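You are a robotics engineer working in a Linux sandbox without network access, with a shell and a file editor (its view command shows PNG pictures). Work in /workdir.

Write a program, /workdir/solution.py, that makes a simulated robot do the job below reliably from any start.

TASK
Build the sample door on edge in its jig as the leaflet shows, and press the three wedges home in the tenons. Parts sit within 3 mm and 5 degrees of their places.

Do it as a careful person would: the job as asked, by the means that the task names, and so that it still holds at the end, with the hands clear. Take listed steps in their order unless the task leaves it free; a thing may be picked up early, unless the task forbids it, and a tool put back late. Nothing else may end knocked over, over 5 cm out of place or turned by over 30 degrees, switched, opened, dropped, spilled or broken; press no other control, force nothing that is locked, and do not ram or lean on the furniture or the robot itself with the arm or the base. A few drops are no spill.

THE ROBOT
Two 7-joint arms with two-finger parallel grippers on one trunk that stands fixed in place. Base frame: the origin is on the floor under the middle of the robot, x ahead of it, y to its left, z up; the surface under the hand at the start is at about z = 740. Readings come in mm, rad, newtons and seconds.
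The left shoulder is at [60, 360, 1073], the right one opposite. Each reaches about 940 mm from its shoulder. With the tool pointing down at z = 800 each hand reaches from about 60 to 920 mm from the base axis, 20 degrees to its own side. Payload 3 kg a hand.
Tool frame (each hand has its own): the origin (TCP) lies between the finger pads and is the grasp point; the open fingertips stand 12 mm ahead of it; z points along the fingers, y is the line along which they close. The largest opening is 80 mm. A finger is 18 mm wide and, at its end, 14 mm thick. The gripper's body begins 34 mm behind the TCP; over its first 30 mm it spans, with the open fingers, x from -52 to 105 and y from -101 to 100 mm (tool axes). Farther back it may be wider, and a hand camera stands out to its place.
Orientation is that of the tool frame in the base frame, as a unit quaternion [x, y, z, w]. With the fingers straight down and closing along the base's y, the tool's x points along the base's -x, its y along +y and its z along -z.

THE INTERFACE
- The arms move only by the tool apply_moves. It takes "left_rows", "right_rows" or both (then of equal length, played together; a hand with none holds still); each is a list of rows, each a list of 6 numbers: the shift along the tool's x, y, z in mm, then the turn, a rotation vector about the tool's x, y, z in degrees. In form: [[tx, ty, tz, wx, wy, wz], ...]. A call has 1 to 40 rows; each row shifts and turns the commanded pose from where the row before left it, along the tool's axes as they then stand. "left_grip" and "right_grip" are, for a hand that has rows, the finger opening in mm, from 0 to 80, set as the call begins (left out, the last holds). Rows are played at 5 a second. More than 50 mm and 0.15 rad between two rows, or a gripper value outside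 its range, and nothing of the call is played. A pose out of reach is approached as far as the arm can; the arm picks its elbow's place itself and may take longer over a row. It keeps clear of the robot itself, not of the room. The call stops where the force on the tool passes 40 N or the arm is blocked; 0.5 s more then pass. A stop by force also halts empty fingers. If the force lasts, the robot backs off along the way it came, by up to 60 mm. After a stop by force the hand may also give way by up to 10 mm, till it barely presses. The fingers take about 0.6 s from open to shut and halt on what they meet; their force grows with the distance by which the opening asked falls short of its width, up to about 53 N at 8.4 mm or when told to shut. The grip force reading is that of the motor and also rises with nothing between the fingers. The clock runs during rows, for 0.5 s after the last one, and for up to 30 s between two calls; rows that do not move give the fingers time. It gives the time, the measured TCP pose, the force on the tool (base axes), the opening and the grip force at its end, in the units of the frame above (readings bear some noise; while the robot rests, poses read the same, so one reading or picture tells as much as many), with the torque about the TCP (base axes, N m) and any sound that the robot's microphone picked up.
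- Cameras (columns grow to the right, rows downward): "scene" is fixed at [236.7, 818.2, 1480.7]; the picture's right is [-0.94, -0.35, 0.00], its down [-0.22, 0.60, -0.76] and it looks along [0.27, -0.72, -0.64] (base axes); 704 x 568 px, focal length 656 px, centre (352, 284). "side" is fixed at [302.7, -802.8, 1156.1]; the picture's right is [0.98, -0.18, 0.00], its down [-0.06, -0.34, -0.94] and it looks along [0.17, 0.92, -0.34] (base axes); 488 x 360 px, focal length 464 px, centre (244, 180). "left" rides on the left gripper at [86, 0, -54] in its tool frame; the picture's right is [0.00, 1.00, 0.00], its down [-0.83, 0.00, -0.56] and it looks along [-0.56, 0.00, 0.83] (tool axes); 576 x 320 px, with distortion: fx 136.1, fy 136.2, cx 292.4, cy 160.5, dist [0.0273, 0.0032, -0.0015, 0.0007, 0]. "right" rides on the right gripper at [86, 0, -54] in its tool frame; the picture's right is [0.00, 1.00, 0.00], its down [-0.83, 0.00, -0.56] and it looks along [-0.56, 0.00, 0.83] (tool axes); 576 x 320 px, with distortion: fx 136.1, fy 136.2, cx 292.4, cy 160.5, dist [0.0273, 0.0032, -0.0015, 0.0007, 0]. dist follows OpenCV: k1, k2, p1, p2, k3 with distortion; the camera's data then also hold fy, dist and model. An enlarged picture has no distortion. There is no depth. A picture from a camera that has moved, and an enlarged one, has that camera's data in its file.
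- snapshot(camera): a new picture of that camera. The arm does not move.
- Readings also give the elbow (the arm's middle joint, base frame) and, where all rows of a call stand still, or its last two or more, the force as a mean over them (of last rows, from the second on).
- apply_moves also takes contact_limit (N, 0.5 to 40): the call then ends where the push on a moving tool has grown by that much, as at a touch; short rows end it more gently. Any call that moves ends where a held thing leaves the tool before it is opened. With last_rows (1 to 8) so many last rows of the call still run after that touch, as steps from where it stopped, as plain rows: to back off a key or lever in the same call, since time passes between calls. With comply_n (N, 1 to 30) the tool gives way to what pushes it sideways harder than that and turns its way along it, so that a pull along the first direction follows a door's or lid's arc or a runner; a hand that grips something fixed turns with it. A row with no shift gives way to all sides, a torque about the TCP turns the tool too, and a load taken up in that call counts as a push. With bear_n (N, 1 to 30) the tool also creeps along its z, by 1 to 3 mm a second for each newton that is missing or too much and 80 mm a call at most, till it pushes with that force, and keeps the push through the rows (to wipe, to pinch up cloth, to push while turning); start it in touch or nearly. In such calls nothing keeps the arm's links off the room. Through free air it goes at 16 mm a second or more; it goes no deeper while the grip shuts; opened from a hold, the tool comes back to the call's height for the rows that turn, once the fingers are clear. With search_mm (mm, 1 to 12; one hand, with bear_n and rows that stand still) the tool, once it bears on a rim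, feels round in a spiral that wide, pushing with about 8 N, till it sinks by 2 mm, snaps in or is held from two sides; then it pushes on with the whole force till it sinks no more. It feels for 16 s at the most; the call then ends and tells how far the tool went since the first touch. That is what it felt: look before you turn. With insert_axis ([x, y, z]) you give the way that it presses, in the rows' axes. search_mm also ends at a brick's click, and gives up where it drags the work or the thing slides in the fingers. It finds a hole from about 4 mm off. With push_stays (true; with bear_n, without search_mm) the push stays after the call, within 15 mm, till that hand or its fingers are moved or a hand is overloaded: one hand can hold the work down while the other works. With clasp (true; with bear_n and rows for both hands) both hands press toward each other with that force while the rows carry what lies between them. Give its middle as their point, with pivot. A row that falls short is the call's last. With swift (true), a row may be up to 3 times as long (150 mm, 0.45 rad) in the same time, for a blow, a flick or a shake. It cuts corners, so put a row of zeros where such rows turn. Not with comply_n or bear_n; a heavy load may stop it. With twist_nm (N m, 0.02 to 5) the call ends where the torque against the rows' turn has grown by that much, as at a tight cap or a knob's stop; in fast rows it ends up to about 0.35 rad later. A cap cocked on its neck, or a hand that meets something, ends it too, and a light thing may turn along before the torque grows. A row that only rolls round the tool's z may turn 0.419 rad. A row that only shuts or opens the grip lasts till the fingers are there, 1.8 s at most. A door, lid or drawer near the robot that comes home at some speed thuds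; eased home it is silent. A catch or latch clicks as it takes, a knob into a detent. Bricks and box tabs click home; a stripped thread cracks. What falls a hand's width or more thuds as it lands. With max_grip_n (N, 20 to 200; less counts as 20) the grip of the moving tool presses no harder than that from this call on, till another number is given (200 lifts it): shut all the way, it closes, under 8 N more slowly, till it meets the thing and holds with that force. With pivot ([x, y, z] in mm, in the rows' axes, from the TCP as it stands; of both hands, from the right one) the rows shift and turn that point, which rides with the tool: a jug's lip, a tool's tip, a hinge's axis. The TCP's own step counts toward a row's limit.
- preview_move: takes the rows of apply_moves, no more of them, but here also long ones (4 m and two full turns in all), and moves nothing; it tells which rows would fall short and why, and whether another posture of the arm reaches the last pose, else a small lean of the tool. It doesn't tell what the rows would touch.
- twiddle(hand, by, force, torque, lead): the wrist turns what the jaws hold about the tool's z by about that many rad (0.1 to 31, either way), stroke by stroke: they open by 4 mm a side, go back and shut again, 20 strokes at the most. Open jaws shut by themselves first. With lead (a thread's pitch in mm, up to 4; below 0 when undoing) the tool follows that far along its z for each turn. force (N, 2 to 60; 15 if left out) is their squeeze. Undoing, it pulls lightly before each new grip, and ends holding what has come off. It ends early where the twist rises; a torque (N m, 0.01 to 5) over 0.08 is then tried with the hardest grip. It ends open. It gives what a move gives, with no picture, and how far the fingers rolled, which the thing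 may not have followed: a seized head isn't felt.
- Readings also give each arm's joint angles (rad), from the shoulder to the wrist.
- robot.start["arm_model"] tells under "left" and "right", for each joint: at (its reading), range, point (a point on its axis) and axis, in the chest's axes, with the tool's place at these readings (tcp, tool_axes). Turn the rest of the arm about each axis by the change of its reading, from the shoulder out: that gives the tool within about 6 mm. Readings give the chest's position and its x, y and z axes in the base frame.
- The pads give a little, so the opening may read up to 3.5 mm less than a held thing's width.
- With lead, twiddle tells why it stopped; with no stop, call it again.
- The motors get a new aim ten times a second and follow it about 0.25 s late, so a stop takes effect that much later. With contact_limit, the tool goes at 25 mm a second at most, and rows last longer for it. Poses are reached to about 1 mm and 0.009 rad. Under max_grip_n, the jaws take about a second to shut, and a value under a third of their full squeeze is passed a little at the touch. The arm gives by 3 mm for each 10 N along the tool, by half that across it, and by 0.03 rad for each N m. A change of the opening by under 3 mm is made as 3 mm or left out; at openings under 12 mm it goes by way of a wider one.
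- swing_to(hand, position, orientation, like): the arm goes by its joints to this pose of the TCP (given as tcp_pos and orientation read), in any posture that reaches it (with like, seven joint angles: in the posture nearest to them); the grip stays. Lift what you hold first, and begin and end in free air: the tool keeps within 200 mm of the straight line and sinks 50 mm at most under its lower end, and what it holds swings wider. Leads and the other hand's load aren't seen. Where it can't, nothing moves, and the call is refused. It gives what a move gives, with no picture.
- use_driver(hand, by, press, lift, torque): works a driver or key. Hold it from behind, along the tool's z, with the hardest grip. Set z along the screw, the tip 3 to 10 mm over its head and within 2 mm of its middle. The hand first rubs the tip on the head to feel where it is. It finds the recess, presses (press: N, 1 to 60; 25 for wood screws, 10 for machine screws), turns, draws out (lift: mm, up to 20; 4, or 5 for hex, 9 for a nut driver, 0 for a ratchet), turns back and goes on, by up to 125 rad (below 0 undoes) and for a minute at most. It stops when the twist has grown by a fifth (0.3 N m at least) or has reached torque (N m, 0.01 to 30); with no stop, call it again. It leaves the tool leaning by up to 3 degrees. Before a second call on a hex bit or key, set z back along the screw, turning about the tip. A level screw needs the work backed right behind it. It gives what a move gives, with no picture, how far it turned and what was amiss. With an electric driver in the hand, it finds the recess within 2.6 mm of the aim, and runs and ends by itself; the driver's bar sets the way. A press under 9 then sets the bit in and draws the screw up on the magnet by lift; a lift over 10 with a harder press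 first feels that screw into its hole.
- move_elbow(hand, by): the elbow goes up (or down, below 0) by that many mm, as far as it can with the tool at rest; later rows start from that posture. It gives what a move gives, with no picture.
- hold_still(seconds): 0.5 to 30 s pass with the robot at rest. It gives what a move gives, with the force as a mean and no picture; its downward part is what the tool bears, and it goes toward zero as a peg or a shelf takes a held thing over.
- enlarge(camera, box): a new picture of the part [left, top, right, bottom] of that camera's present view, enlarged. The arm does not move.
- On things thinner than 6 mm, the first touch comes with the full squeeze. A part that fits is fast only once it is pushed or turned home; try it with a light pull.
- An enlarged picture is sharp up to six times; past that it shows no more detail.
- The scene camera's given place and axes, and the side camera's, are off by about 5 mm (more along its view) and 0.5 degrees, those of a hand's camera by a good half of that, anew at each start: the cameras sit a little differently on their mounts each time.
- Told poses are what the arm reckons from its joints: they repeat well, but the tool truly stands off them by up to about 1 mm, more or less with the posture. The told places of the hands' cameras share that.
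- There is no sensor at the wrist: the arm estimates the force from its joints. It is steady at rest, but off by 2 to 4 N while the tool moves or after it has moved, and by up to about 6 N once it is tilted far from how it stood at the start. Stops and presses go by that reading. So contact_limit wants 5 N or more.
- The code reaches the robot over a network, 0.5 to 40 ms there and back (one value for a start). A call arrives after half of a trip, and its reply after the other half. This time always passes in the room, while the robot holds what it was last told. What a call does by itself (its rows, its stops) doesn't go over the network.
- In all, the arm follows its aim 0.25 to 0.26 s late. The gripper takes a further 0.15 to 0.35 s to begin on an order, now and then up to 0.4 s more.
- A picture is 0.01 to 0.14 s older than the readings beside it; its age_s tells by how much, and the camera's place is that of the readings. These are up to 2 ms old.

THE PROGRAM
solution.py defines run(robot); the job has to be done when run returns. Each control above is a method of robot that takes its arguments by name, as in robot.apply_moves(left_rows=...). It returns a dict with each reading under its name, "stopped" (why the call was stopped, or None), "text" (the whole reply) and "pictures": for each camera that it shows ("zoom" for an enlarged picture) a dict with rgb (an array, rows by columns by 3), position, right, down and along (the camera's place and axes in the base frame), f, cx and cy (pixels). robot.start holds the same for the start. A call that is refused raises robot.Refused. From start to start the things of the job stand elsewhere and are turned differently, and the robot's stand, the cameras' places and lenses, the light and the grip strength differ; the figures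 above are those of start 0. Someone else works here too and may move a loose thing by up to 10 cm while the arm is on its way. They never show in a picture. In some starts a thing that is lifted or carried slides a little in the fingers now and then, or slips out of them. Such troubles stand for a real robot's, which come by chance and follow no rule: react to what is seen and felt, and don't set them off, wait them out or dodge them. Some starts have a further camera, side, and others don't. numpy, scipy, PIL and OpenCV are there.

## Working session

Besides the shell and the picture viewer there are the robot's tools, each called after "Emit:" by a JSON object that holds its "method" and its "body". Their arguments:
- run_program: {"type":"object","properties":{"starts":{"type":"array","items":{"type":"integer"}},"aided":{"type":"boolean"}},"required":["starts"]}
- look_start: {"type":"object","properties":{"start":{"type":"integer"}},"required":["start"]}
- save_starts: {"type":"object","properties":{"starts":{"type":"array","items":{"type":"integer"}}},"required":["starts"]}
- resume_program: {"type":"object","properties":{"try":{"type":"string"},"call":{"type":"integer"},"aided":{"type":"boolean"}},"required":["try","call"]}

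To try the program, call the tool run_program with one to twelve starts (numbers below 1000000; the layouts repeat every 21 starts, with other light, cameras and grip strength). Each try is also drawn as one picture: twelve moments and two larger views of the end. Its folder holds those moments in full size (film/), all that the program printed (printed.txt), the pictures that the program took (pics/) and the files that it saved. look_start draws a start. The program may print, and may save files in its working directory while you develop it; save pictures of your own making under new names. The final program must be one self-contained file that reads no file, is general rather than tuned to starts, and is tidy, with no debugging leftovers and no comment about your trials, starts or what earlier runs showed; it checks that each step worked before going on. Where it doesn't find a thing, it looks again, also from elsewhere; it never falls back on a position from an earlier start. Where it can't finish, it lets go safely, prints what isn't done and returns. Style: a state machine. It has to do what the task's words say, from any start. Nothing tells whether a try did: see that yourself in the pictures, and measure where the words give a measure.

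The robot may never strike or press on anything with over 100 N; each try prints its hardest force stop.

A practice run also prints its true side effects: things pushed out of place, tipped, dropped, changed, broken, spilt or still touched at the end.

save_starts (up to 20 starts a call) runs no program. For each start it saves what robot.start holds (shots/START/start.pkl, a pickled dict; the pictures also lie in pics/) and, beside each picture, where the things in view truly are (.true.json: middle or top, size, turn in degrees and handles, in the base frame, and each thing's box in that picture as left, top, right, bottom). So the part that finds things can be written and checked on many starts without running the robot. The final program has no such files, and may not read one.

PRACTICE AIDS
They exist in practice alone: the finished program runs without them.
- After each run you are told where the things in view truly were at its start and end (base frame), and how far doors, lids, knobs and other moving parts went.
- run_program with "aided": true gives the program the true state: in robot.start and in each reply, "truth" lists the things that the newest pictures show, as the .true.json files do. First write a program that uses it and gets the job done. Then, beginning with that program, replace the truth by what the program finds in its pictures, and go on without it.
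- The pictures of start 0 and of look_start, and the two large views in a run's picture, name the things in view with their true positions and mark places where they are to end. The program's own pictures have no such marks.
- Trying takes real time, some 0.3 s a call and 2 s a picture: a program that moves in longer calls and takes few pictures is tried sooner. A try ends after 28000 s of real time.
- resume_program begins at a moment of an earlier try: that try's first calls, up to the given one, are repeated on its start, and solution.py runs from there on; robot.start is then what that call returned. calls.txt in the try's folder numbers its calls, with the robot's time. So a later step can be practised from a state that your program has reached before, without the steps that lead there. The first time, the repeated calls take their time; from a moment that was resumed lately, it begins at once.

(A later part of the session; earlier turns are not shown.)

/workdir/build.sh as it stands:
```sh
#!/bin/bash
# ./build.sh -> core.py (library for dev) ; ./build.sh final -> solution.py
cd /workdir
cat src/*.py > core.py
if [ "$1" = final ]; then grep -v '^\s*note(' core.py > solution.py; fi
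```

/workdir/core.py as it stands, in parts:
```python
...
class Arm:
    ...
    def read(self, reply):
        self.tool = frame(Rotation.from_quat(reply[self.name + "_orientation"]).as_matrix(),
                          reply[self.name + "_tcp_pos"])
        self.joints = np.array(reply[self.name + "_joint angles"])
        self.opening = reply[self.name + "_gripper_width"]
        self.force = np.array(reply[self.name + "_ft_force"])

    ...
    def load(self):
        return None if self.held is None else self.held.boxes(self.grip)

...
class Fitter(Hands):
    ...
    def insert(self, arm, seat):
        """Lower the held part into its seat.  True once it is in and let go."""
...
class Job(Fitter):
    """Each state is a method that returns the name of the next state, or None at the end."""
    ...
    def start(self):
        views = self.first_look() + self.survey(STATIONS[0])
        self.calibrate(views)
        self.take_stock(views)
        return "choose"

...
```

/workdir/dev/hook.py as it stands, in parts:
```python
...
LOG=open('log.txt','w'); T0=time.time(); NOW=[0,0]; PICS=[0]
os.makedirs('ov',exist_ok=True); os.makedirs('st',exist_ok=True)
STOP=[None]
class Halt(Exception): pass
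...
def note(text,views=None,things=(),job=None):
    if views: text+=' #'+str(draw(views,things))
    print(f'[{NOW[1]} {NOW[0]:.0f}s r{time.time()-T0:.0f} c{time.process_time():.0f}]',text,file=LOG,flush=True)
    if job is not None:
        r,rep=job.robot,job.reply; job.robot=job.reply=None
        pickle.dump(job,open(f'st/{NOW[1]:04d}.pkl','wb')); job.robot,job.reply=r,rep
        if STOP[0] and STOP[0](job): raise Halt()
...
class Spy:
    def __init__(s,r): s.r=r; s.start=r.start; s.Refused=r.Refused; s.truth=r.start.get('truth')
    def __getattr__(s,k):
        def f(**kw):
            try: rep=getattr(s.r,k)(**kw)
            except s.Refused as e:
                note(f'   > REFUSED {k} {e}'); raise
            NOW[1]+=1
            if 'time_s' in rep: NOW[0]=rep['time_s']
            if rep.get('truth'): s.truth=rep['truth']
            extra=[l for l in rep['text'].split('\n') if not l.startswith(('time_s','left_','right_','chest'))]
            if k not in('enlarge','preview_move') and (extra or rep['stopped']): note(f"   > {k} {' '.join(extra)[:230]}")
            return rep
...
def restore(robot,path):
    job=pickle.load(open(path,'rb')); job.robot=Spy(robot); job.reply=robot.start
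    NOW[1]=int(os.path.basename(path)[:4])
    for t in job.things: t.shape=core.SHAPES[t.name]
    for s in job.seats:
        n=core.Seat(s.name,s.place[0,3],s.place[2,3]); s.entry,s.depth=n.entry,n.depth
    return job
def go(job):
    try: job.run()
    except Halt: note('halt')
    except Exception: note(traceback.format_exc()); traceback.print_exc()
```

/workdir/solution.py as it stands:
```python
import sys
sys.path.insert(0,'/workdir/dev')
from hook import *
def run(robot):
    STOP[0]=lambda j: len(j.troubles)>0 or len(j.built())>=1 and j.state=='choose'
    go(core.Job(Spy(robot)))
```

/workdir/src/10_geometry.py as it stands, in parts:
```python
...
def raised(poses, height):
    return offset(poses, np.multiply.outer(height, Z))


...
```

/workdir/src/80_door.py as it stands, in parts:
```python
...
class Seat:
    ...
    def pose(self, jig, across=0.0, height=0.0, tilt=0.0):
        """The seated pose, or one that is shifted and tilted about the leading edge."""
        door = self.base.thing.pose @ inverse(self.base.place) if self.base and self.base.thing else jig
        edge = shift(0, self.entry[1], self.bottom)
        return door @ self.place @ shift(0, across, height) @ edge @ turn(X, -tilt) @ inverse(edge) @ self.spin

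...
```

```bash
cd /workdir && cat src/80_door* src/90_job*
```

```text
# ---------------------------------------------------------------- fitting the parts into the door

STILE_TOP = JIG_FLOOR + 2 * STILE_HALF
TENON_TOP = STILE_TOP - SHOULDER_LOW + RAIL_HALF
DOOR_TOP = STILE_TOP - SHOULDER_LOW + SHOULDER_HIGH + 2 * STILE_HALF

# A part goes in tilted, so that one long edge of it dips under the rim, and is slid against the far
# wall before it is set upright.  Height of the rim over the bench, half width at that edge, tilt
# (degrees), where the edge starts and ends across the door, how deep it dips.
ENTRIES = {"hinge stile": (26.0, 11.0, 8.0, -2.5, 1.2, 3.3), "rail": (STILE_TOP, 4.5, 15.0, -2.3, 2.0, 2.5),
           "board": (TENON_TOP, 4.5, 0.0, 0.0, 0.0, 2.0), "lock stile": (TENON_TOP, SLOT, 20.0, 3.5, -2.0, 2.2),
           "wedge": (DOOR_TOP, 4.3, 12.0, -1.5, 1.3, 2.0)}


class Seat:
    """A place in the door, in the jig's frame, and the thing that sits there."""

    def __init__(self, name, x, z, base=None, turned=False):
        self.name, self.base, self.thing = name, base, None
        self.place, self.spin = shift(x, 0, z), turn(Z, 180 * turned)
        self.entry = ENTRIES.get(name) or ENTRIES[family(name)]
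        self.bottom = SHAPES[name].low[2]
        self.depth = self.entry[0] - z - self.bottom

    def takes(self, thing):
        return thing.name == self.name if thing.sure else family(thing.name) == family(self.name)

    def pose(self, jig, across=0.0, height=0.0, tilt=0.0):
        """The seated pose, or one that is shifted and tilted about the leading edge."""
        door = self.base.thing.pose @ inverse(self.base.place) if self.base and self.base.thing else jig
        edge = shift(0, self.entry[1], self.bottom)
        return door @ self.place @ shift(0, across, height) @ edge @ turn(X, -tilt) @ inverse(edge) @ self.spin

    def hover(self, jig):
        """Over the rim; a stile waits to one side, where it does not hide the door from the camera."""
        return self.pose(jig, 30 if family(self.name) == "stile" else self.entry[3], self.depth + 12, self.entry[2])

    def way_in(self, jig):
        _, _, tilt, start, end, dip = self.entry
        steps = [(start, -12, tilt), (start, -4, tilt), (start, dip, tilt), (start, dip, tilt)]
        if tilt:
            steps += [((start + end) / 2, dip, tilt), (end, dip, tilt), (end, dip + 0.4, tilt)]
            steps += [(end, dip + 0.4 + 2 * t, tilt * (1 - t)) for t in np.linspace(0, 1, 7)[1:]]
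            steps += [(end, dip + 3.5, 0), (0, dip + 3.5, 0)]
        return [self.pose(jig, across, self.depth - depth, angle) for across, depth, angle in steps]


def leaflet_steps():
    """The seats, step by step as the leaflet shows them."""
    hinge = Seat("hinge stile", 0, JIG_FLOOR + STILE_HALF)
    lock, rail = Seat("lock stile", 0, DOOR_TOP - STILE_HALF, hinge), STILE_TOP - SHOULDER_LOW
    rails = [Seat("end rail", -PITCH, rail, hinge), Seat("lock rail", 0, rail, hinge),
             Seat("end rail", PITCH, rail, hinge, True)]
    boards = [[Seat(colour + " board", x, STILE_TOP - GROOVE + BOARD_HALF * (2 * row + 1), hinge)
               for x in (PITCH / 2, -PITCH / 2)] for row, colour in enumerate(("red", "white", "red"))]
    wedges = [Seat("wedge", x, TENON_TOP - FORK_DEPTH + WEDGE_HALF, lock) for x in (0, PITCH, -PITCH)]
    return [[hinge], rails, *boards, [lock], wedges]


class Fitter(Hands):
    def __init__(self, robot):
        super().__init__(robot)
        self.steps = leaflet_steps()
        self.seats = [seat for step in self.steps for seat in step]

    @property
    def jig(self):
        return self.thing("jig").pose

    def built(self):
        return [seat.thing for seat in self.seats if seat.thing]

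    def seat_costs(self, arm, seat, holds, widths):
        """For tool poses in the part's frame: the cost of fitting it so, which way round, and the height to let go at."""
        obstacles, symmetries = self.room_for(arm), SHAPES[seat.name].symmetries
        costs, drops = np.full((2, len(symmetries), len(holds)), np.inf)
        for k, symmetry in enumerate(symmetries):
            tools = seat.pose(self.jig) @ symmetry @ holds
            left = np.flatnonzero((tools[:, 2, 2] < -0.45) & (tools[:, 2, 3] > seat.pose(self.jig)[2, 3] - 4))
            if not len(left):
                continue
            hand, free = hand_boxes(widths[left] + 8), np.ones(len(left), bool)
            for pose in (seat.hover(self.jig), seat.way_in(self.jig)[2]):
                free &= least_gaps(moved_boxes(pose @ symmetry @ holds[left], hand), obstacles, 5) > 0.5
            for height in np.arange(int(seat.depth / 3) * 3, -1, -3):
                free[free] = least_gaps(moved_boxes(raised(tools[left[free]], height), hand[free]), obstacles, 5) > (
                    3 if family(seat.name) == "board" else 0.5)
                drops[k, left[free]] = height
            cost = 3 * (1 + tools[:, 2, 2]) + 3 * np.abs(tools[:, :3, 1] @ self.jig[:3, 0]) + drops[k] / 25
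            cost[drops[k] > (85 if family(seat.name) == "board" else 0)] = np.inf
            costs[k] = arm.reach_costs(raised(tools, np.minimum(drops[k], 100)), cost, obstacles)
        best, each = costs.argmin(0), np.arange(len(holds))
        return costs[best, each], best, drops[best, each]

    def seat_grasps(self, arm, name, seats):
        """The square grasps that let the arm fit the part into one of the seats, with all their costs."""
        grasps = grasps_of(name)
        costs = grasps.costs + np.min([self.seat_costs(arm, seat, grasps.holds, grasps.widths)[0] for seat in seats], axis=0)
        if family(name) == "rail":
            costs += 1.5 * (grasps.widths > 10)
        return grasps[np.isfinite(costs)], costs[np.isfinite(costs)]

    def insert(self, arm, seat):
        """Lower the held part into its seat.  True once it is in and let go."""
        thing = arm.held
        self.park(self.other(arm))
        for attempt in range(5):
            costs, which, drops = self.seat_costs(arm, seat, inverse(arm.grip)[None], np.array([arm.opening]))
            if not np.isfinite(costs[0]):
                return False
            symmetry, hover = thing.shape.symmetries[which[0]], seat.hover(self.jig)
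            if attempt == 0:
                self.travel(arm, raised(hover, 35) @ symmetry @ inverse(arm.grip))
            self.straight(arm, hover @ symmetry @ inverse(arm.grip))
            references = [self.thing("jig"), *self.built()]
            rim = moved(seat.pose(self.jig), (0, 0, seat.depth + seat.bottom))
            views = self.close_look(arm, [thing, *references], rim, 150 if family(seat.name) == "stile" else 100, 0.25, 4)
            error = self.arm_error(views, references)
            self.measure_grip(arm, views)
            note(f"insert {seat.name} {seat.place[0, 3]} try {attempt} {arm.name} drop {drops[0]} error {to_twist(inverse(arm.tool) @ error @ arm.tool) * [1, 1, 1, 57, 57, 57]}", views=views, things=references)
            hold = symmetry @ inverse(arm.grip)
            way = [error @ pose @ hold for pose in seat.way_in(self.jig)]
            stopped = self.follow(arm, between(arm.tool, way[0], 12, 3) + way[1:])
            goal = error @ seat.pose(self.jig, 0, drops[0]) @ hold
            note(f"  entered {stopped} at {to_twist(inverse(error @ seat.pose(self.jig)) @ arm.tool @ inverse(hold)) * [1, 1, 1, 57, 57, 57]} force {arm.force}")
            if not stopped:
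                stopped = self.straight(arm, raised(goal, 0 if drops[0] else -2.5), 5, contact_limit=10)
            note(f"  lowered {stopped} at {to_twist(inverse(error @ seat.pose(self.jig)) @ arm.tool @ inverse(hold)) * [1, 1, 1, 57, 57, 57]} force {arm.force}")
            if arm.opening < 3:
                raise Lost(f"the {thing.name} has left the fingers")
            if arm.tool[2, 3] - goal[2, 3] < (8 if seat.name == "wedge" else 1.5):
                self.let_go(arm)
                seat.thing, thing.pose, thing.loose = thing, seat.pose(self.jig), False
                return True
            self.straight(arm, raised(arm.tool, way[0][2, 3] - arm.tool[2, 3]), 6)
        raise Trouble(f"the {thing.name} does not go in")

    def misfit(self, views, seat):
        """Fit the seat's thing to the views.  Returns how far it is off (mm, degrees), or None if it is not there."""
        thing, nominal = seat.thing, seat.pose(self.jig)
        support = place_exactly(views, thing, self.things, (4.0, 2.0, 1.0), np.array([1.5, 1.5, 1.5, 0.01, 0.01, 0.01]))
        note(f"check {seat.name} {seat.place[0, 3]} q {quality(support):.2f} n {len(support)} off {to_twist(inverse(nominal) @ thing.pose) * [1, 1, 1, 57, 57, 57]}")
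        return apart(thing.pose, nominal) if quality(support) > 0.35 else None

    def view_door(self, arm):
        """Pictures of the door from the robot's side."""
        things = [self.thing("jig"), *self.built()]
        middle = moved(self.jig, (0, 0, max(thing.pose[2, 3] - BENCH_HEIGHT for thing in things) * 0.6))
        eyes = [(middle + self.jig[:3, :3] @ (x * arm.side, y, z), abs(x - 40) / 100 + abs(y - z) / 200)
                for x in (0, 40, 120) for y, z in ((200, 170), (160, 230), (110, 280))]
        if not self.aim(arm, middle, eyes):
            raise Trouble("the door cannot be viewed")
        views = self.close_look(arm, things, middle, 400, 0.5, 3)
        fit(views, things[:1] + [self.thing(name) for name in ("rail stand", "board rack")], station_priors(views), self.things, (3.0, 1.2))
        note("view_door", views=views, things=things)
        return views

# ---------------------------------------------------------------- the job as a state machine

class Job(Fitter):
    """Each state is a method that returns the name of the next state, or None at the end."""

    PATIENCE = 25

    def __init__(self, robot):
        super().__init__(robot)
        self.state, self.troubles = "start", []
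        self.arm, self.task, self.open = None, None, []     # the arm at work, its plan, the seats it works for
        self.passes = 0

    def run(self):
        while self.state:
            note(f"== {self.state}", job=self)
            try:
                self.state = getattr(self, self.state)()
            except (Trouble, self.robot.Refused) as trouble:
                print(f"Trouble in state {self.state}: {trouble}")
                note(f"TROUBLE {trouble}")
                self.troubles.append(trouble)
                if self.state == "finish":
                    break
                self.state = "recover" if len(self.troubles) < self.PATIENCE else "finish"

    def start(self):
        views = self.first_look() + self.survey(STATIONS[0])
        self.calibrate(views)
        self.take_stock(views)
        return "choose"

    def search(self):
        views = self.survey(STATIONS[0])
        fit(views, self.things[:len(FIXTURES)], station_priors(views), self.things, (3.0, 1.2))
        self.take_stock(views)
        return "choose"

    def take_stock(self, views):
        """Find all parts anew; if some are missing, once more with pictures from other places."""
        if not self.find_parts(views):
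            self.find_parts(views + self.survey(STATIONS[1]))

    def find_parts(self, views):
        failures = [thing for thing in self.things if thing.failures]
        self.things = [thing for thing in self.things if not thing.loose]
        for seat in self.seats:
            if seat.thing and self.misfit(views, seat) is None:
                self.things.remove(seat.thing)
                seat.thing = None
        missing = [seat.name for seat in self.seats if not seat.thing]
        for stand, slots, names in (("board rack", RACK_SLOTS, ("red board", "white board")),
                                    ("wedge stand", WEDGE_SLOTS, ("wedge",))):
            for thing in in_slots(views, [self.thing(stand).pose @ slot for slot in slots], names, self.things):
                if thing.name in missing:
                    missing.remove(thing.name)
                    self.add_loose(thing, failures)
        hulls = {}
        for kinds in (("hinge stile", "lock stile"), ("lock rail", "end rail"), ("red board",), ("white board",), ("wedge",)):
            colour = SHAPES[kinds[0]].colour
            while names := [name for name in kinds if name in missing]:
                if colour not in hulls:
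                    hulls[colour] = Hull(views, colour, moved(self.bench, WORK_AREA), self.things)
                thing, value = pick_out(hulls[colour], kinds if "end rail" in kinds else names, self.things)
                note(f"found {thing and thing.name} {value:.2f} {thing and thing.pose[:3, 3]} {thing and thing.pose[2, :3]}")
                if value < 0.35:
                    break
                missing.remove(thing.name if thing.name in names else names[0])
                self.add_loose(thing, failures)
                hulls[colour].explain([thing], [thing])
        note(f"missing {missing}")
        return not missing

    def add_loose(self, thing, earlier):
        thing.loose = True
        self.things.append(thing)
        for other in earlier:
            if apart(other.pose, thing.pose)[0] < 15:
                thing.failures = other.failures

    def finished_door(self):
        return [as_box(block(-162, 162, -13, 13, 0, TENON_TOP + 5), self.jig)]

    def in_the_way(self, thing):
        """True if the thing hinders the building, or the door would hinder taking it."""
        zone = np.array([as_box(block(-175, 175, -30, 30, 0, 300), self.jig),
                         as_box(block(-200, 200, -125, 125, 52, 300), self.jig)])
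        if box_gaps(thing.boxes(), zone).min() < 0:
            return True
        if self.built() or thing.shape.colour != "wood":
            return False
        everything, self.things = self.things, [other for other in self.things if not other.loose]
        pick = self.plan_pick(thing, None, self.finished_door())
        self.things = everything
        return pick is None or pick.cost > 3.2

    def choose(self):
        step = next((step for step in self.steps if not all(seat.thing for seat in step)), None)
        if step is None:
            return "finish"
        seats, loose = [seat for seat in step if not seat.thing], [thing for thing in self.things if thing.loose]
        wanted = [thing for thing in loose if any(seat.takes(thing) for seat in seats)]
        if not wanted:
            raise Lost(f"no {seats[0].name} is found")
        hindering = [thing for thing in loose if thing not in wanted and self.in_the_way(thing)]
        targets, self.open, self.passes = hindering or wanted, [] if hindering else seats, 0
        note(f"step {seats[0].name} hindering {[(thing.name, thing.pose[:2, 3].round()) for thing in hindering]}")
        bare = [thing for thing in targets if not self.covered(thing, loose)]
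        onward = None if hindering else self.onward_costs(seats)
        picks = sorted(filter(None, (self.plan_pick(thing, onward) for thing in bare)), key=lambda pick: pick.cost)
        if picks and picks[0].cost < 3.5:
            self.task = picks[0]
            return "fetch"
        beside = np.vstack([thing.boxes() for thing in targets])
        for thing in loose:
            if (thing not in targets and thing.shape.colour == "wood" and not self.covered(thing, loose)
                    and box_gaps(thing.boxes(), beside).min() < 20):
                self.task = self.plan_pick(thing)
                if self.task and self.task.cost < 3.5:
                    self.open = []
                    return "fetch"
        for thing in bare:
            self.task = self.plan_drag(thing, [])
            if self.task:
                return "slide"
        if not picks:
            raise Trouble(f"the {targets[0].name} cannot be grasped")
        self.task = picks[0]
        return "fetch"

    def onward_costs(self, seats):
        """A function that prices what follows a grasp: fitting the part at once, or passing it on first."""
        name = seats[0].name
        fitting = {arm: self.seat_grasps(arm, name, seats) for arm in self.arms}

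        def onward(arm, grasps):
            costs = np.full(len(grasps.holds), 6.0)
            theirs, their_costs = fitting[self.other(arm)]
            for i in np.argsort(their_costs)[:4]:
                room = self.beside(theirs.holds[i], theirs.widths[i], grasps)
                costs = np.minimum(costs, np.where(room > 6, 2.0 + their_costs[i], np.inf))
            if family(name) == "rail":
                return costs
            return np.min([costs] + [self.seat_costs(arm, seat, grasps.holds, grasps.widths)[0] for seat in seats], axis=0)

        return onward

    def slide(self):
        self.drag(*self.task)
        return "choose"

    def fetch(self):
        self.arm = self.task.arm
        note(f"fetch {self.task.thing.name} at {self.task.thing.pose[:3, 3]} {self.arm.name} cost {self.task.cost:.1f} grasp {self.task.grasp.poses[:3, 3]} z {(self.task.thing.pose @ self.task.grasp.poses)[:3, 2]} width {self.task.grasp.widths} opening {self.task.opening}")
        if not self.take_up(self.task):
            return "choose"
        return "deliver" if self.open else "put_aside"

    def put_aside(self):
        tool = self.plan_parking(self.arm, self.finished_door())
        if tool is None:
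            raise Trouble(f"there is no place for the {self.arm.held.name}")
        self.set_down(self.arm, tool)
        return "choose"

    def deliver(self):
        """Fit the held part at once if the hold allows it, else pass it to the other hand."""
        arm, thing = self.arm, self.arm.held
        if not thing.sure:
            self.identify(arm)
        seats, hold = [seat for seat in self.open if seat.takes(thing)], inverse(arm.grip)
        if not seats or self.passes > 4:
            return "put_aside"
        costs = [self.seat_costs(arm, seat, hold[None], np.array([arm.opening]))[0][0] for seat in seats]
        theirs, their_costs = self.seat_grasps(self.other(arm), thing.name, seats)
        their_costs += np.where(self.beside(hold, arm.opening, theirs) > 5, 0, np.inf)
        ours, our_costs = self.seat_grasps(arm, thing.name, seats)
        options = [min(costs), 2 + their_costs.min(initial=np.inf), 4 + our_costs.min(initial=np.inf)]
        note(f"deliver {thing.name} {arm.name} options {np.round(options, 1)}")
        if not np.isfinite(options).any():
            return "put_aside"
        if np.argmin(options) == 0:
            self.task = seats[np.argmin(costs)]
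            return "fit_in"
        if np.argmin(options) == 2:
            best, theirs = ours[our_costs.argmin()], grasps_of(thing.name)
            room = np.minimum(self.beside(hold, arm.opening, theirs), self.beside(best.holds, best.widths, theirs))
            their_costs = np.where(room > 3, theirs.costs + (25 - room) / 10, np.inf)
            if not np.isfinite(their_costs).any():
                return "put_aside"
        self.passes += 1
        self.pass_on(arm, theirs, their_costs)
        self.arm = next(each for each in self.arms if each.held)
        return "deliver"

    def fit_in(self):
        if self.insert(self.arm, self.task):
            return "check"
        self.passes += 1
        return "deliver"

    def check(self):
        views = self.view_door(self.arm)
        for seat in self.seats:
            if seat.thing and self.misfit(views, seat) is None:
                raise Lost(f"the {seat.name} does not sit in its place")
        return "choose"

    def recover(self):
        for arm in self.arms:
            if arm.held and arm.opening < 3:
                arm.held = None
            if arm.held:
                self.arm = arm
                self.lift(arm, 40)
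                self.measure_grip(arm)
                self.put_aside()
        return "search"

    def finish(self):
        for arm in self.arms:
            self.park(arm)
        undone = [seat.name for seat in self.seats if not seat.thing]
        print("Not done: " + ", ".join(undone) if undone else "The door is built and wedged.")


def run(robot):
    Job(robot).run()
```

```bash
cd /workdir && ./build.sh
```

```text
(no output)
```

Emit:
{"method": "run_program", "body": {"starts": [12]}}

```text
start 12: the program ran to its end; ended at 81 s after 71 calls; force stops 0; side effects: none; picture: runs/009_start12/film.png
truly, at the start (base frame, mm): hinge stile middle [527.0, -24.0, 758.0], turned -90.0 degrees; lock stile middle [447.0, -102.0, 758.0], turned 91.0 degrees; end rail middle [894.0, 233.0, 751.0], turned -155.0 degrees; lock rail middle [463.0, 204.0, 751.0], turned 81.0 degrees; end rail middle [762.0, 425.0, 751.0], turned -61.0 degrees; red door board middle [501.0, -280.0, 767.0], turned -90.0 degrees; red door board middle [633.0, -280.0, 767.0], turned -90.0 degrees; white door board middle [589.0, -280.0, 767.0], turned -90.0 degrees; white door board middle [721.0, -280.0, 767.0], turned -90.0 degrees; red door board middle [545.0, -280.0, 767.0], turned -90.0 degrees; red door board middle [677.0, -280.0, 767.0], turned -90.0 degrees; tenon wedge middle [568.0, 425.0, 763.0], turned -90.0 degrees; tenon wedge middle [616.0, 425.0, 763.0], turned -90.0 degrees; tenon wedge middle [664.0, 425.0, 763.0], turned -90.0 degrees; mitred side middle [621.0, -533.0, 751.0], turned 0.0 degrees
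truly, at the end (base frame, mm): hinge stile middle [656.0, 20.0, 766.0], turned -90.0 degrees; lock stile middle [447.0, -102.0, 758.0], turned 91.0 degrees; end rail middle [894.0, 233.0, 751.0], turned -155.0 degrees; lock rail middle [463.0, 204.0, 751.0], turned 81.0 degrees; end rail middle [762.0, 425.0, 751.0], turned -61.0 degrees; red door board middle [501.0, -280.0, 767.0], turned -90.0 degrees; red door board middle [633.0, -280.0, 767.0], turned -90.0 degrees; white door board middle [589.0, -280.0, 767.0], turned -90.0 degrees; white door board middle [721.0, -280.0, 767.0], turned -90.0 degrees; red door board middle [545.0, -280.0, 767.0], turned -90.0 degrees; red door board middle [677.0, -280.0, 767.0], turned -90.0 degrees; tenon wedge middle [568.0, 425.0, 763.0], turned -90.0 degrees; tenon wedge middle [616.0, 425.0, 763.0], turned -90.0 degrees; tenon wedge middle [664.0, 425.0, 763.0], turned -90.0 degrees; leaflet middle [882.0, -34.0, 873.0], turned -92.0 degrees
```

```bash
cd /workdir && cat runs/009_start12/log.txt; ls runs/009_start12 runs/009_start12/ov
```

```text
[0 0s r0 c1] == start
[1 1s r1 c1]    > apply_moves left joints allow a turn about the tool's z of: [4.014, -2.793]
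[2 2s r1 c1]    > apply_moves right joints allow a turn about the tool's z of: [1.92, -4.014]
[3 4s r2 c1]    > apply_moves left joints allow a turn about the tool's z of: [4.712, -2.618]
[4 5s r3 c1]    > apply_moves right joints allow a turn about the tool's z of: [2.618, -4.712]
[12 5s r7 c2] bench 0.74 [650.  20. 740.] leaflet 0.96 [787. -30. 740.]
[13 10s r9 c2]    > apply_moves right joints allow a turn about the tool's z of: [3.491, -4.363]
[14 12s r11 c3]    > apply_moves left joints allow a turn about the tool's z of: [3.84, -1.92]
[19 16s r14 c3]    > apply_moves left joints allow a turn about the tool's z of: [2.967, -3.142]
[24 19s r17 c4]    > apply_moves left joints allow a turn about the tool's z of: [3.142, -3.316]
[29 22s r20 c4]    > apply_moves left joints allow a turn about the tool's z of: [4.363, -3.491]
[30 26s r23 c4]    > apply_moves right joints allow a turn about the tool's z of: [0.698, -5.585]
[31 27s r23 c4]    > apply_moves right joints allow a turn about the tool's z of: [0.698, -5.585]
[36 31s r27 c5]    > apply_moves right joints allow a turn about the tool's z of: [2.618, -3.316]
[41 34s r30 c5]    > apply_moves right joints allow a turn about the tool's z of: [3.316, -3.84]
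[45 34s r33 c6] slot red board 0.99
[45 34s r33 c6] slot red board 0.98
[45 34s r33 c7] slot white board 0.92
[45 34s r33 c7] slot red board 0.99
[45 34s r33 c7] slot red board 0.99
[45 34s r33 c7] slot white board 0.96
[45 34s r33 c7] slot wedge 0.94
[45 34s r33 c7] slot wedge 0.93
[45 34s r33 c7] slot wedge 0.95
[45 34s r38 c12] found hinge stile 0.81 [526.69 -24.94 757.83] [0.   0.01 1.  ]
[45 34s r40 c14] found lock stile 0.79 [ 445.81 -103.    757.94] [0. 0. 1.]
[45 34s r42 c16] found lock rail 0.79 [462.15 203.8  750.91] [ 0. -1.  0.]
[45 34s r44 c17] found lock rail 0.73 [761.92 425.04 750.86] [-0. -1. -0.]
[45 34s r45 c19] found end rail 0.66 [894.13 233.21 751.01] [-0.01 -1.    0.  ]
[45 34s r45 c19] missing []
[45 34s r45 c19] == choose
[45 34s r46 c20] step hinge stile hindering []
[45 34s r50 c24] == fetch
[45 34s r50 c24] fetch hinge stile at [526.69 -24.94 757.83] right cost 0.0 grasp [0.  0.  3.5] z [ 0.01 -0.   -1.  ] width 22.0 opening 48.0
[46 54s r58 c24]    > apply_moves right joints allow a turn about the tool's z of: [3.316, -3.84]
[47 57s r59 c24]    > apply_moves right joints allow a turn about the tool's z of: [3.665, -3.316]
[50 57s r60 c24] confirm hinge stile q 0.81 moved [0.6 0.1] #ov/001
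[51 59s r61 c24]    > apply_moves right joints allow a turn about the tool's z of: [3.665, -3.316]
[52 60s r62 c24]    > apply_moves right joints allow a turn about the tool's z of: [3.665, -3.316]
[53 62s r63 c24]    > apply_moves right joints allow a turn about the tool's z of: [3.665, -3.316]
[54 63s r64 c24]    > apply_moves right joints allow a turn about the tool's z of: [3.665, -3.316]
[55 64s r65 c24]    > apply_moves right joints allow a turn about the tool's z of: [3.665, -3.316]
[58 64s r66 c24] grip hinge stile q 0.70 after (0, 0, 0) opening 22.1 change [-0.1   0.35 -0.14  0.1   0.35 -0.03] #ov/002
[58 64s r66 c24] == deliver
[58 64s r68 c26] deliver hinge stile right options [0.  5.4 4. ]
[58 64s r68 c26] == fit_in
[59 68s r71 c26]    > apply_moves right joints allow a turn about the tool's z of: [3.491, -3.316]
[60 69s r72 c26]    > apply_moves right joints allow a turn about the tool's z of: [3.491, -3.316]
[63 69s r73 c26] grip hinge stile q 0.71 after (0, 0, 0) opening 22.1 change [ 0.03  0.28  0.99  0.01  0.09 -0.07] #ov/003
[63 69s r73 c26] insert hinge stile 0.0 try 0 right drop 0.0 error [ 0.34  0.05 -0.47 -0.01 -0.06 -0.04] #ov/004
[64 73s r77 c26]    > apply_moves right joints allow a turn about the tool's z of: [3.491, -3.142]
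[64 73s r77 c26]   entered None at [-0.25  0.26 11.   -0.09  0.45  0.09] force [ 0.9  1.4 -2.2]
[65 74s r78 c26]    > apply_moves right joints allow a turn about the tool's z of: [3.491, -3.142]
[65 74s r78 c26]   lowered None at [ 0.44 -0.24 -0.6   0.07  0.45  0.01] force [-1.  -0.7  1.3]
[66 75s r79 c26]    > apply_moves right joints allow a turn about the tool's z of: [3.491, -3.142]
[67 77s r80 c26]    > apply_moves right joints allow a turn about the tool's z of: [3.491, -3.142]
[67 77s r80 c26] == check
[68 80s r81 c27]    > apply_moves right joints allow a turn about the tool's z of: [2.094, -4.189]
[69 80s r82 c27]    > apply_moves right joints allow a turn about the tool's z of: [2.094, -4.189]
[71 80s r83 c27] view_door #ov/005
[71 80s r83 c27] check hinge stile 0.0 q 0.81 n 413 off [ 0.81 -0.03  0.54 -0.21 -0.    0.06]
[71 80s r83 c27] == choose
[71 80s r83 c27] halt
runs/009_start12:
calls.txt
film
film.png
log.txt
ov
pics
printed.txt
solution.py
st

runs/009_start12/ov:
001.jpg
002.jpg
003.jpg
004.jpg
005.jpg
```

View /workdir/runs/009_start12/film.png

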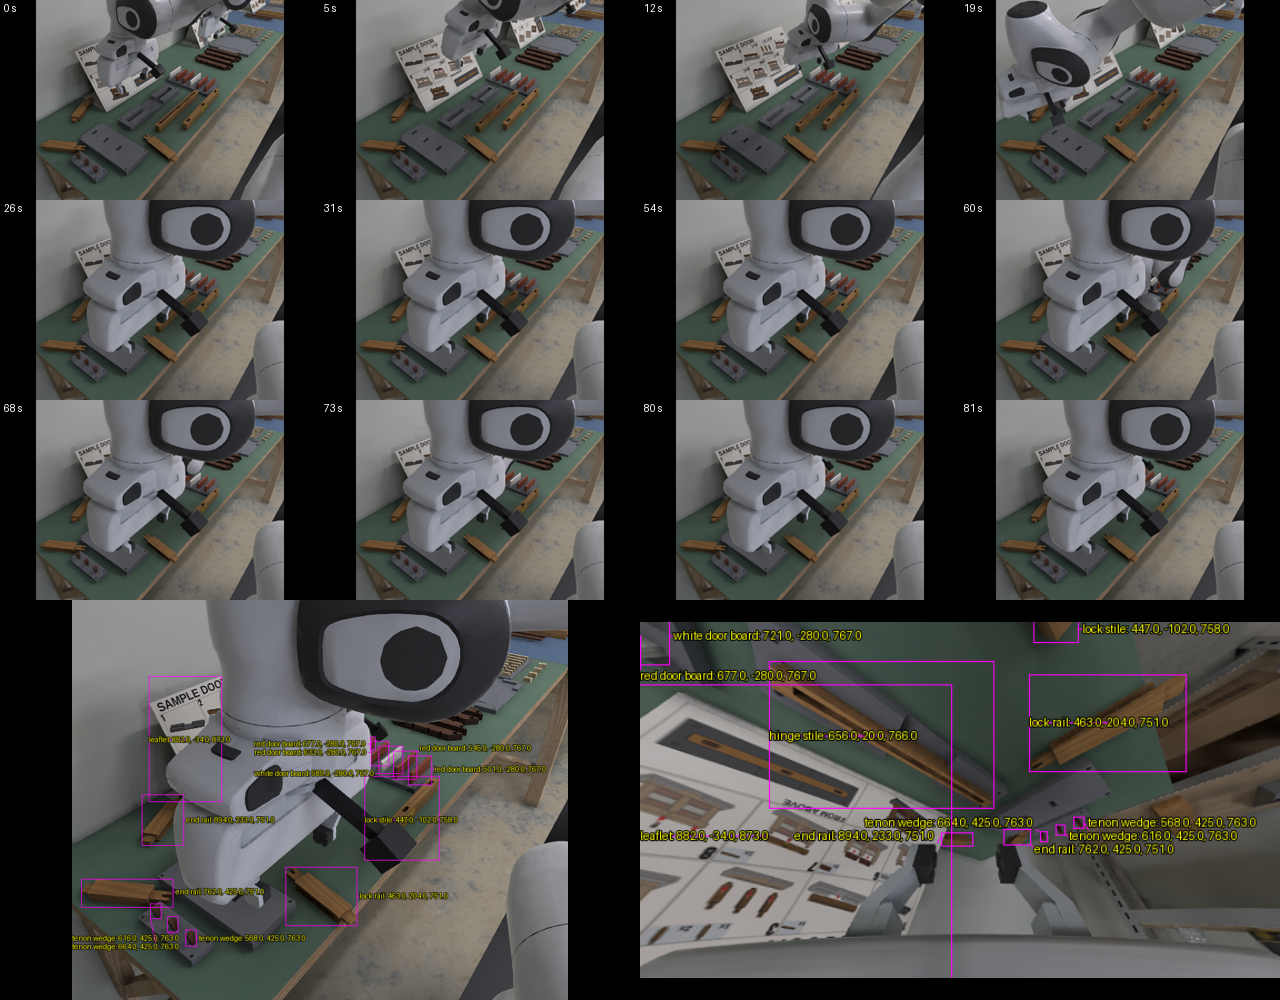

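```bash
cd /workdir && python - <<'E'
import re
s=open('dev/hook.py').read()
s=s.replace("if not l.startswith(('time_s','left_','right_','chest'))]","if not l.startswith(('time_s','left_','right_','chest')) and 'joints allow' not in l]")
open('dev/hook.py','w').write(s)
E
cat > dev/mk.sh <<'E'
#!/bin/bash
# dev/mk.sh 'stop expr' [run call] : writes a dev stub into solution.py
cd /workdir; ./build.sh
if [ -n "$2" ]; then P=$(ls -d /workdir/runs/$2_*)/st/$(printf %04d $3).pkl; J="restore(robot,'$P')"; else J="core.Job(Spy(robot))"; fi
cat > solution.py <<F
import sys
sys.path.insert(0,'/workdir/dev')
from hook import *
def run(robot):
    STOP[0]=lambda j: $1
    j=$J
    $4
    go(j)
F
E
chmod +x dev/mk.sh; dev/mk.sh "len(j.troubles)>0 or len(j.built())>=4 and j.state=='choose'" 009 71; cat solution.py; tail -3 runs/009_start12/calls.txt
```

```text
import sys
sys.path.insert(0,'/workdir/dev')
from hook import *
def run(robot):
    STOP[0]=lambda j: len(j.troubles)>0 or len(j.built())>=4 and j.state=='choose'
    j=restore(robot,'/workdir/runs/009_start12/st/0071.pkl')
    
    go(j)
69 80.4 s apply_moves
70 80.5 s enlarge
71 80.5 s enlarge
```

Emit:
{"method": "resume_program", "body": {"try": "009_start12", "call": 71}}

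```text
start 12: the program ran to its end; ended at 194 s after 68 calls; force stops 0; side effects: door rail is still touched; picture: runs/010_start12/film.png
truly, at the start (base frame, mm): hinge stile middle [527.0, -24.0, 758.0], turned -90.0 degrees; lock stile middle [447.0, -102.0, 758.0], turned 91.0 degrees; end rail middle [894.0, 233.0, 751.0], turned -155.0 degrees; lock rail middle [463.0, 204.0, 751.0], turned 81.0 degrees; end rail middle [762.0, 425.0, 751.0], turned -61.0 degrees; red door board middle [501.0, -280.0, 767.0], turned -90.0 degrees; red door board middle [633.0, -280.0, 767.0], turned -90.0 degrees; white door board middle [589.0, -280.0, 767.0], turned -90.0 degrees; white door board middle [721.0, -280.0, 767.0], turned -90.0 degrees; red door board middle [545.0, -280.0, 767.0], turned -90.0 degrees; red door board middle [677.0, -280.0, 767.0], turned -90.0 degrees; tenon wedge middle [568.0, 425.0, 763.0], turned -90.0 degrees; tenon wedge middle [616.0, 425.0, 763.0], turned -90.0 degrees; tenon wedge middle [664.0, 425.0, 763.0], turned -90.0 degrees; mitred side middle [621.0, -533.0, 751.0], turned 0.0 degrees
truly, at the end (base frame, mm): hinge stile middle [656.0, 20.0, 766.0], turned -90.0 degrees; lock stile middle [447.0, -102.0, 758.0], turned 91.0 degrees; end rail middle [894.0, 233.0, 751.0], turned -155.0 degrees; lock rail middle [463.0, 204.0, 751.0], turned 81.0 degrees; end rail middle [655.0, -111.0, 873.0], turned 90.0 degrees; red door board middle [501.0, -280.0, 767.0], turned -90.0 degrees; red door board middle [633.0, -280.0, 767.0], turned -90.0 degrees; white door board middle [589.0, -280.0, 767.0], turned -90.0 degrees; white door board middle [721.0, -280.0, 767.0], turned -90.0 degrees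; red door board middle [545.0, -280.0, 767.0], turned -90.0 degrees; red door board middle [677.0, -280.0, 767.0], turned -90.0 degrees; tenon wedge middle [568.0, 425.0, 763.0], turned -90.0 degrees; tenon wedge middle [616.0, 425.0, 763.0], turned -90.0 degrees; tenon wedge middle [664.0, 425.0, 763.0], turned -90.0 degrees; leaflet middle [882.0, -34.0, 873.0], turned -92.0 degrees
Trouble in state fit_in: the end rail does not go in
```

```bash
cd /workdir && cat runs/010_start12/log.txt
```

```text
[71 0s r51 c0] == choose
[71 0s r51 c0] step end rail hindering []
[71 0s r52 c2] == fetch
[71 0s r52 c2] fetch lock rail at [761.92 425.04 750.86] left cost 0.9 grasp [  0.  -7. -10.] z [ 0.  0. -1.] width 36.0 opening 62.0
[78 96s r61 c2] confirm lock rail q 0.80 moved [1.4 0.3] #ov/001
[85 103s r68 c2] grip lock rail q 0.74 after (0, 0, 0) opening 35.5 change [-0.16  0.15  0.11 -0.06  0.01 -0.06] #ov/002
[85 103s r68 c2] == deliver
[85 103s r69 c3] meet cost 2.8 at [630.04 145.72 903.83] stay False
[90 115s r82 c3] groove side 1 q 0.40 n 27 dark [-0.05  0.02  0.05] #ov/003
[90 115s r83 c3] meet cost 3.1 at [ 528.21 -106.46  964.59] stay False
[95 131s r101 c4] groove side -1 q 0.77 n 26 dark [0.82 0.86 1.04] #ov/004
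[95 131s r102 c4] deliver end rail left options [inf 2.2 4.2]
[96 133s r103 c5] meet cost 1.5 at [ 632.05 -155.98  900.83] stay False
[100 140s r111 c5] pass_on q 0.71 moved [1.4 0.1] #ov/005
[108 151s r125 c5] grip end rail q 0.77 after (0, 0, 0) opening 9.0 change [ 0.12  0.05  0.07  0.23  0.05 -0.07] #ov/006
[108 151s r125 c5] == deliver
[108 151s r125 c5] deliver end rail right options [0.  inf 4.2]
[108 151s r125 c5] == fit_in
[112 156s r133 c6] grip end rail q 0.67 after (0, 0, 0) opening 9.0 change [ 0.28  0.02 -0.5  -0.22  0.11  0.02] #ov/007
[112 156s r133 c6] insert end rail -132.0 try 0 right drop 0.0 error [ 0.27 -0.26  0.72  0.01 -0.02  0.01] #ov/008
[113 160s r138 c6]   entered None at [ 0.07  0.19 13.    0.05 -0.1  -0.07] force [-2.7  1.6 -1.9]
[114 162s r140 c6]   lowered None at [-0.12 -0.37  1.6   0.05  0.06  0.09] force [-1.8  0.7  7. ]
[118 164s r144 c6] grip end rail q 0.69 after (0, 0, 0) opening 9.0 change [ 0.37  0.25 -0.23 -0.03 -0.05  0.03] #ov/009
[118 164s r144 c6] insert end rail -132.0 try 1 right drop 0.0 error [ 0.38 -0.12  0.33 -0.01 -0.03  0.1 ] #ov/010
[119 168s r149 c6]   entered None at [ 0.17  0.42 12.7  -0.1  -0.29  0.06] force [-0.8  1.  -2. ]
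[120 169s r151 c6]   lowered None at [ 0.07 -0.65  1.5  -0.02 -0.2   0.14] force [-2.5  0.1  6.1]
[124 172s r155 c6] grip end rail q 0.69 after (0, 0, 0) opening 9.0 change [-0.47 -0.11 -0.37 -0.17  0.32 -0.01] #ov/011
[124 172s r155 c6] insert end rail -132.0 try 2 right drop 0.0 error [ 0.1  -0.17  0.34  0.   -0.03  0.02] #ov/012
[125 176s r160 c6]   entered None at [-0.14  0.29 13.47  0.    0.1  -0.09] force [-2.9 -0.7 -1.5]
[126 177s r163 c6]   lowered None at [-0.24 -0.67  1.67  0.    0.1  -0.09] force [-2.  -1.1  7.5]
[130 180s r167 c6] grip end rail q 0.67 after (0, 0, 0) opening 9.0 change [-0.25 -0.19 -0.42 -0.1   0.44 -0.06] #ov/013
[130 180s r167 c6] insert end rail -132.0 try 3 right drop 0.0 error [ 0.16 -0.21  0.57  0.01 -0.03  0.03] #ov/014
[131 184s r173 c6]   entered None at [ 0.43  0.34 13.    0.2   0.3  -0.18] force [-2.6  1.3 -1.1]
[132 185s r175 c6]   lowered None at [-0.19 -0.52  2.1   0.11  0.06  0.3 ] force [-3.4 -1.   6.3]
[136 188s r180 c6] grip end rail q 0.65 after (0, 0, 0) opening 9.0 change [ 0.58 -0.1  -0.16  0.02  0.22 -0.08] #ov/015
[136 188s r180 c6] insert end rail -132.0 try 4 right drop 0.0 error [ 0.41  0.05  0.49  0.   -0.02  0.08] #ov/016
[137 192s r185 c6]   entered None at [ 0.03  0.03 13.35  0.17  0.04  0.27] force [-3.   1.  -1.8]
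[138 193s r187 c6]   lowered None at [-0.27 -0.53  2.45  0.08  0.12  0.27] force [-2.5  1.4  6.9]
[139 194s r190 c6] TROUBLE the end rail does not go in
[139 194s r190 c6] == recover
[139 194s r190 c6] halt
```

```bash
cd /workdir && python dev/mont.py /tmp/a.png 1 runs/010_start12/ov/003.jpg runs/010_start12/ov/004.jpg runs/010_start12/ov/008.jpg; python -c "
import cv2;print(cv2.imread('/tmp/a.png').shape)"; cat dev/mont.py; python -c "
import json;d=json.load(open('shots/12/pics/000_scene.true.json')) if 0 else 0"; ls shots/12/pics
```

```text
(960, 1152, 3)
import sys
from PIL import Image, ImageDraw
import os
out=sys.argv[1]; nc=int(sys.argv[2]); fs=sys.argv[3:]
ims=[Image.open(f).convert('RGB') for f in fs]
w=max(i.size[0] for i in ims);h=max(i.size[1] for i in ims)
nr=(len(ims)+nc-1)//nc
m=Image.new('RGB',(w*nc,h*nr))
for k,(i,f) in enumerate(zip(ims,fs)):
    ImageDraw.Draw(i).text((3,3),os.path.basename(f),fill=(255,255,0))
    m.paste(i,((k%nc)*w,(k//nc)*h))
m.save(out)
000_left.json
000_left.png
000_left.true.json
000_right.json
000_right.png
000_right.true.json
000_scene.json
000_scene.png
000_scene.true.json
000_side.json
000_side.png
000_side.true.json
```

View /workdir/runs/010_start12/ov/008.jpg

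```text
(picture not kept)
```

```bash
cd /workdir && python -c "
import json;d=json.load(open('shots/12/pics/000_scene.true.json'))
for t in (d if isinstance(d,list) else d.get('things',d)): print(t)" | head -20; python dev/mont.py /tmp/a.png 2 runs/010_start12/ov/003.jpg runs/010_start12/ov/004.jpg runs/010_start12/ov/005.jpg runs/010_start12/ov/006.jpg
```

```text
{'name': 'hinge stile', 'centre': [527.0, -24.0, 758.0], 'size': [320.0, 22.0, 36.0], 'yaw': -90.0, 'tilt': 0, 'foot_top_z': [740.0, 776.0], 'box': [338, 256, 461, 378]}
{'name': 'lock stile', 'centre': [447.0, -102.0, 758.0], 'size': [320.0, 22.0, 36.0], 'yaw': 91.0, 'tilt': 0, 'foot_top_z': [740.0, 776.0], 'box': [415, 250, 521, 372]}
{'name': 'end rail', 'centre': [894.0, 233.0, 751.0], 'size': [36.0, 22.0, 177.0], 'yaw': -155.0, 'tilt': 90, 'foot_top_z': [740.0, 762.0], 'box': [99, 276, 163, 348]}
{'name': 'lock rail', 'centre': [463.0, 204.0, 751.0], 'size': [36.0, 22.0, 177.0], 'yaw': 81.0, 'tilt': 90, 'foot_top_z': [740.0, 762.0], 'box': [303, 379, 404, 462]}
{'name': 'end rail', 'centre': [762.0, 425.0, 751.0], 'size': [36.0, 22.0, 177.0], 'yaw': -61.0, 'tilt': 90, 'foot_top_z': [740.0, 762.0], 'box': [13, 396, 143, 436]}
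{'name': 'red door board', 'centre': [501.0, -280.0, 767.0], 'size': [107.0, 9.0, 44.0], 'yaw': -90.0, 'tilt': 0, 'foot_top_z': [745.0, 788.0], 'box': [477, 221, 510, 262]}
{'name': 'red door board', 'centre': [633.0, -280.0, 767.0], 'size': [107.0, 9.0, 44.0], 'yaw': -90.0, 'tilt': 0, 'foot_top_z': [745.0, 788.0], 'box': [416, 200, 449, 239]}
{'name': 'white door board', 'centre': [589.0, -280.0, 767.0], 'size': [107.0, 9.0, 44.0], 'yaw': -90.0, 'tilt': 0, 'foot_top_z': [745.0, 788.0], 'box': [435, 207, 469, 246]}
{'name': 'white door board', 'centre': [721.0, -280.0, 767.0], 'size': [107.0, 9.0, 44.0], 'yaw': -90.0, 'tilt': 0, 'foot_top_z': [745.0, 788.0], 'box': [378, 188, 412, 224]}
{'name': 'red door board', 'centre': [545.0, -280.0, 767.0], 'size': [107.0, 9.0, 44.0], 'yaw': -90.0, 'tilt': 0, 'foot_top_z': [745.0, 788.0], 'box': [456, 214, 489, 254]}
{'name': 'red door board', 'centre': [677.0, -280.0, 767.0], 'size': [107.0, 9.0, 44.0], 'yaw': -90.0, 'tilt': 0, 'foot_top_z': [745.0, 788.0], 'box': [397, 194, 430, 231]}
{'name': 'tenon wedge', 'centre': [568.0, 425.0, 763.0], 'size': [14.0, 9.0, 38.0], 'yaw': -90.0, 'tilt': 0, 'foot_top_z': [744.0, 782.0], 'box': [161, 468, 176, 491]}
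{'name': 'tenon wedge', 'centre': [616.0, 425.0, 763.0], 'size': [14.0, 9.0, 38.0], 'yaw': -90.0, 'tilt': 0, 'foot_top_z': [744.0, 782.0], 'box': [135, 449, 150, 471]}
{'name': 'tenon wedge', 'centre': [664.0, 425.0, 763.0], 'size': [14.0, 9.0, 38.0], 'yaw': -90.0, 'tilt': 0, 'foot_top_z': [744.0, 782.0], 'box': [111, 431, 126, 452]}
{'name': 'mitred side', 'centre': [621.0, -533.0, 751.0], 'size': [250.0, 32.0, 22.0], 'yaw': 0.0, 'tilt': 0, 'foot_top_z': [740.0, 762.0], 'box': [451, 159, 555, 200]}
```

View /tmp/a.png

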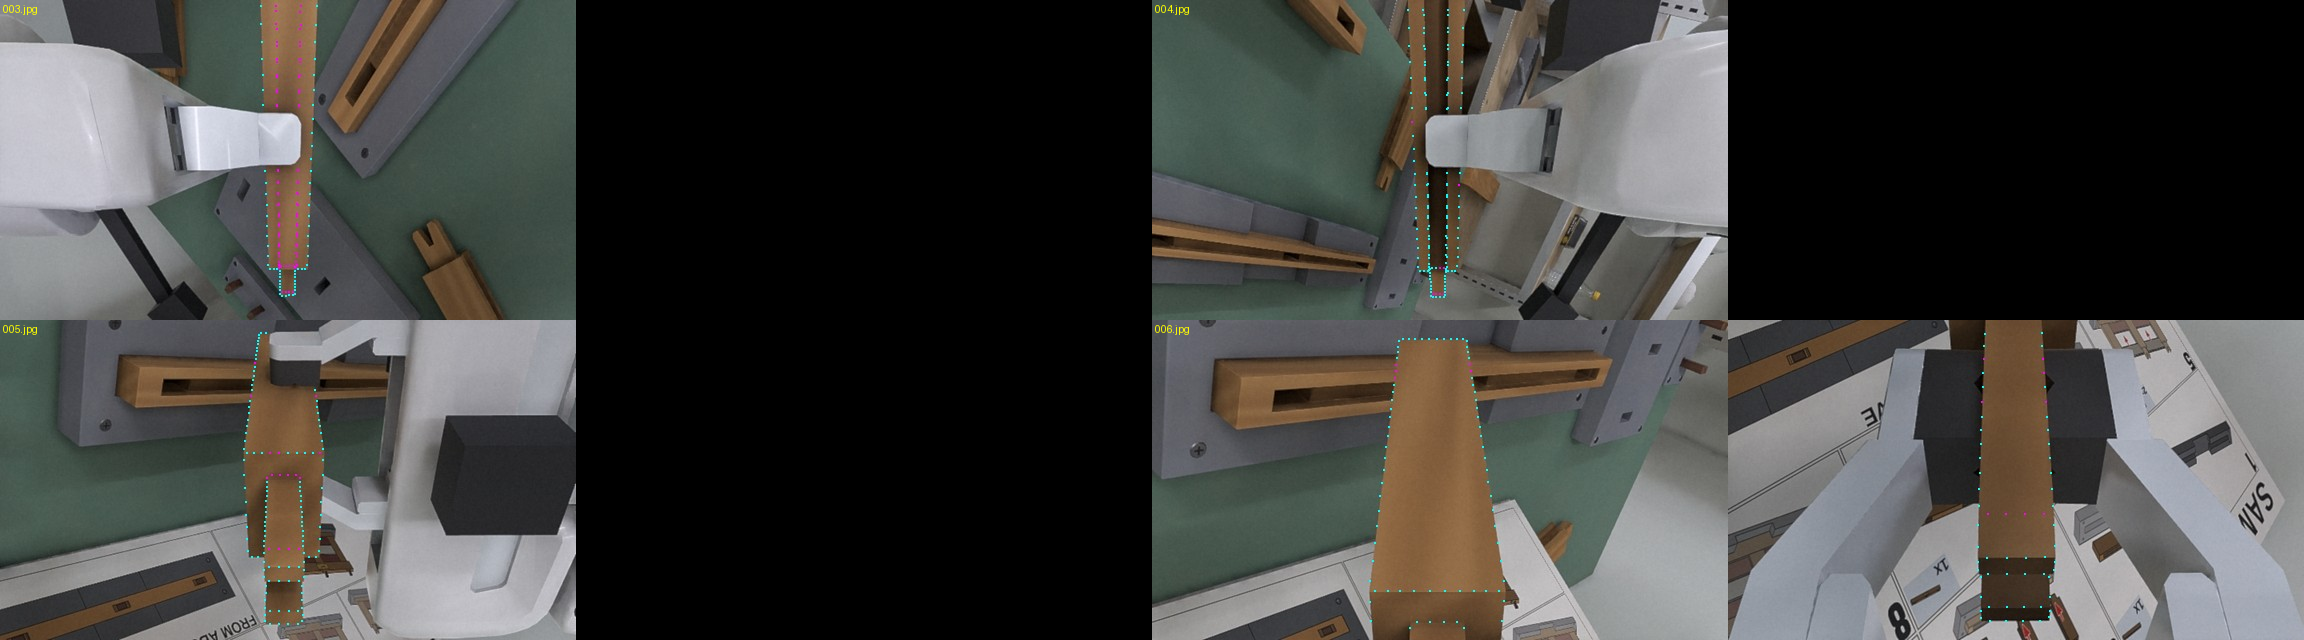

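```bash
cd /workdir && python - <<'E'
s=open('src/80_door.py').read()
s=s.replace("raised(goal, 0 if drops[0] else -2.5), 5, contact_limit=10)","raised(goal, 0 if drops[0] else -6), 5, contact_limit=18)")
s=s.replace("else 1.5):\n                self.let_go","else 3):\n                self.let_go")
open('src/80_door.py','w').write(s)
s=open('dev/hook.py').read()
s=s.replace("    if job is not None:\n","""    if text.startswith('view_door') and SPY[0].truth:
        print('      truth:','; '.join(f"{t['name']} {t['centre']} z {t['foot_top_z']} yaw {t['yaw']} tilt {t['tilt']}" for t in SPY[0].truth if abs(t['centre'][0]-things[0].pose[0,3])<15 and abs(t['centre'][1]-things[0].pose[1,3])<170).replace('.0',''),file=LOG,flush=True)
    if job is not None:
""")
s=s.replace("STOP=[None]","STOP=[None]; SPY=[None]").replace("s.truth=r.start.get('truth')","s.truth=r.start.get('truth'); SPY[0]=s")
open('dev/hook.py','w').write(s)
E
ls runs/010_start12/st; dev/mk.sh "len(j.troubles)>0 or len(j.built())>=6 and j.state=='choose'" 010 108; grep -n "" runs/010_start12/calls.txt | sed -n 1,3p;  grep -n "" runs/010_start12/calls.txt | tail -2
```

```text
0071.pkl
0085.pkl
0108.pkl
0139.pkl
1:1 1.0 s apply_moves
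2:2 2.4 s apply_moves
3:3 3.9 s apply_moves
138:138 192.9 s apply_moves
139:139 194.4 s apply_moves
```

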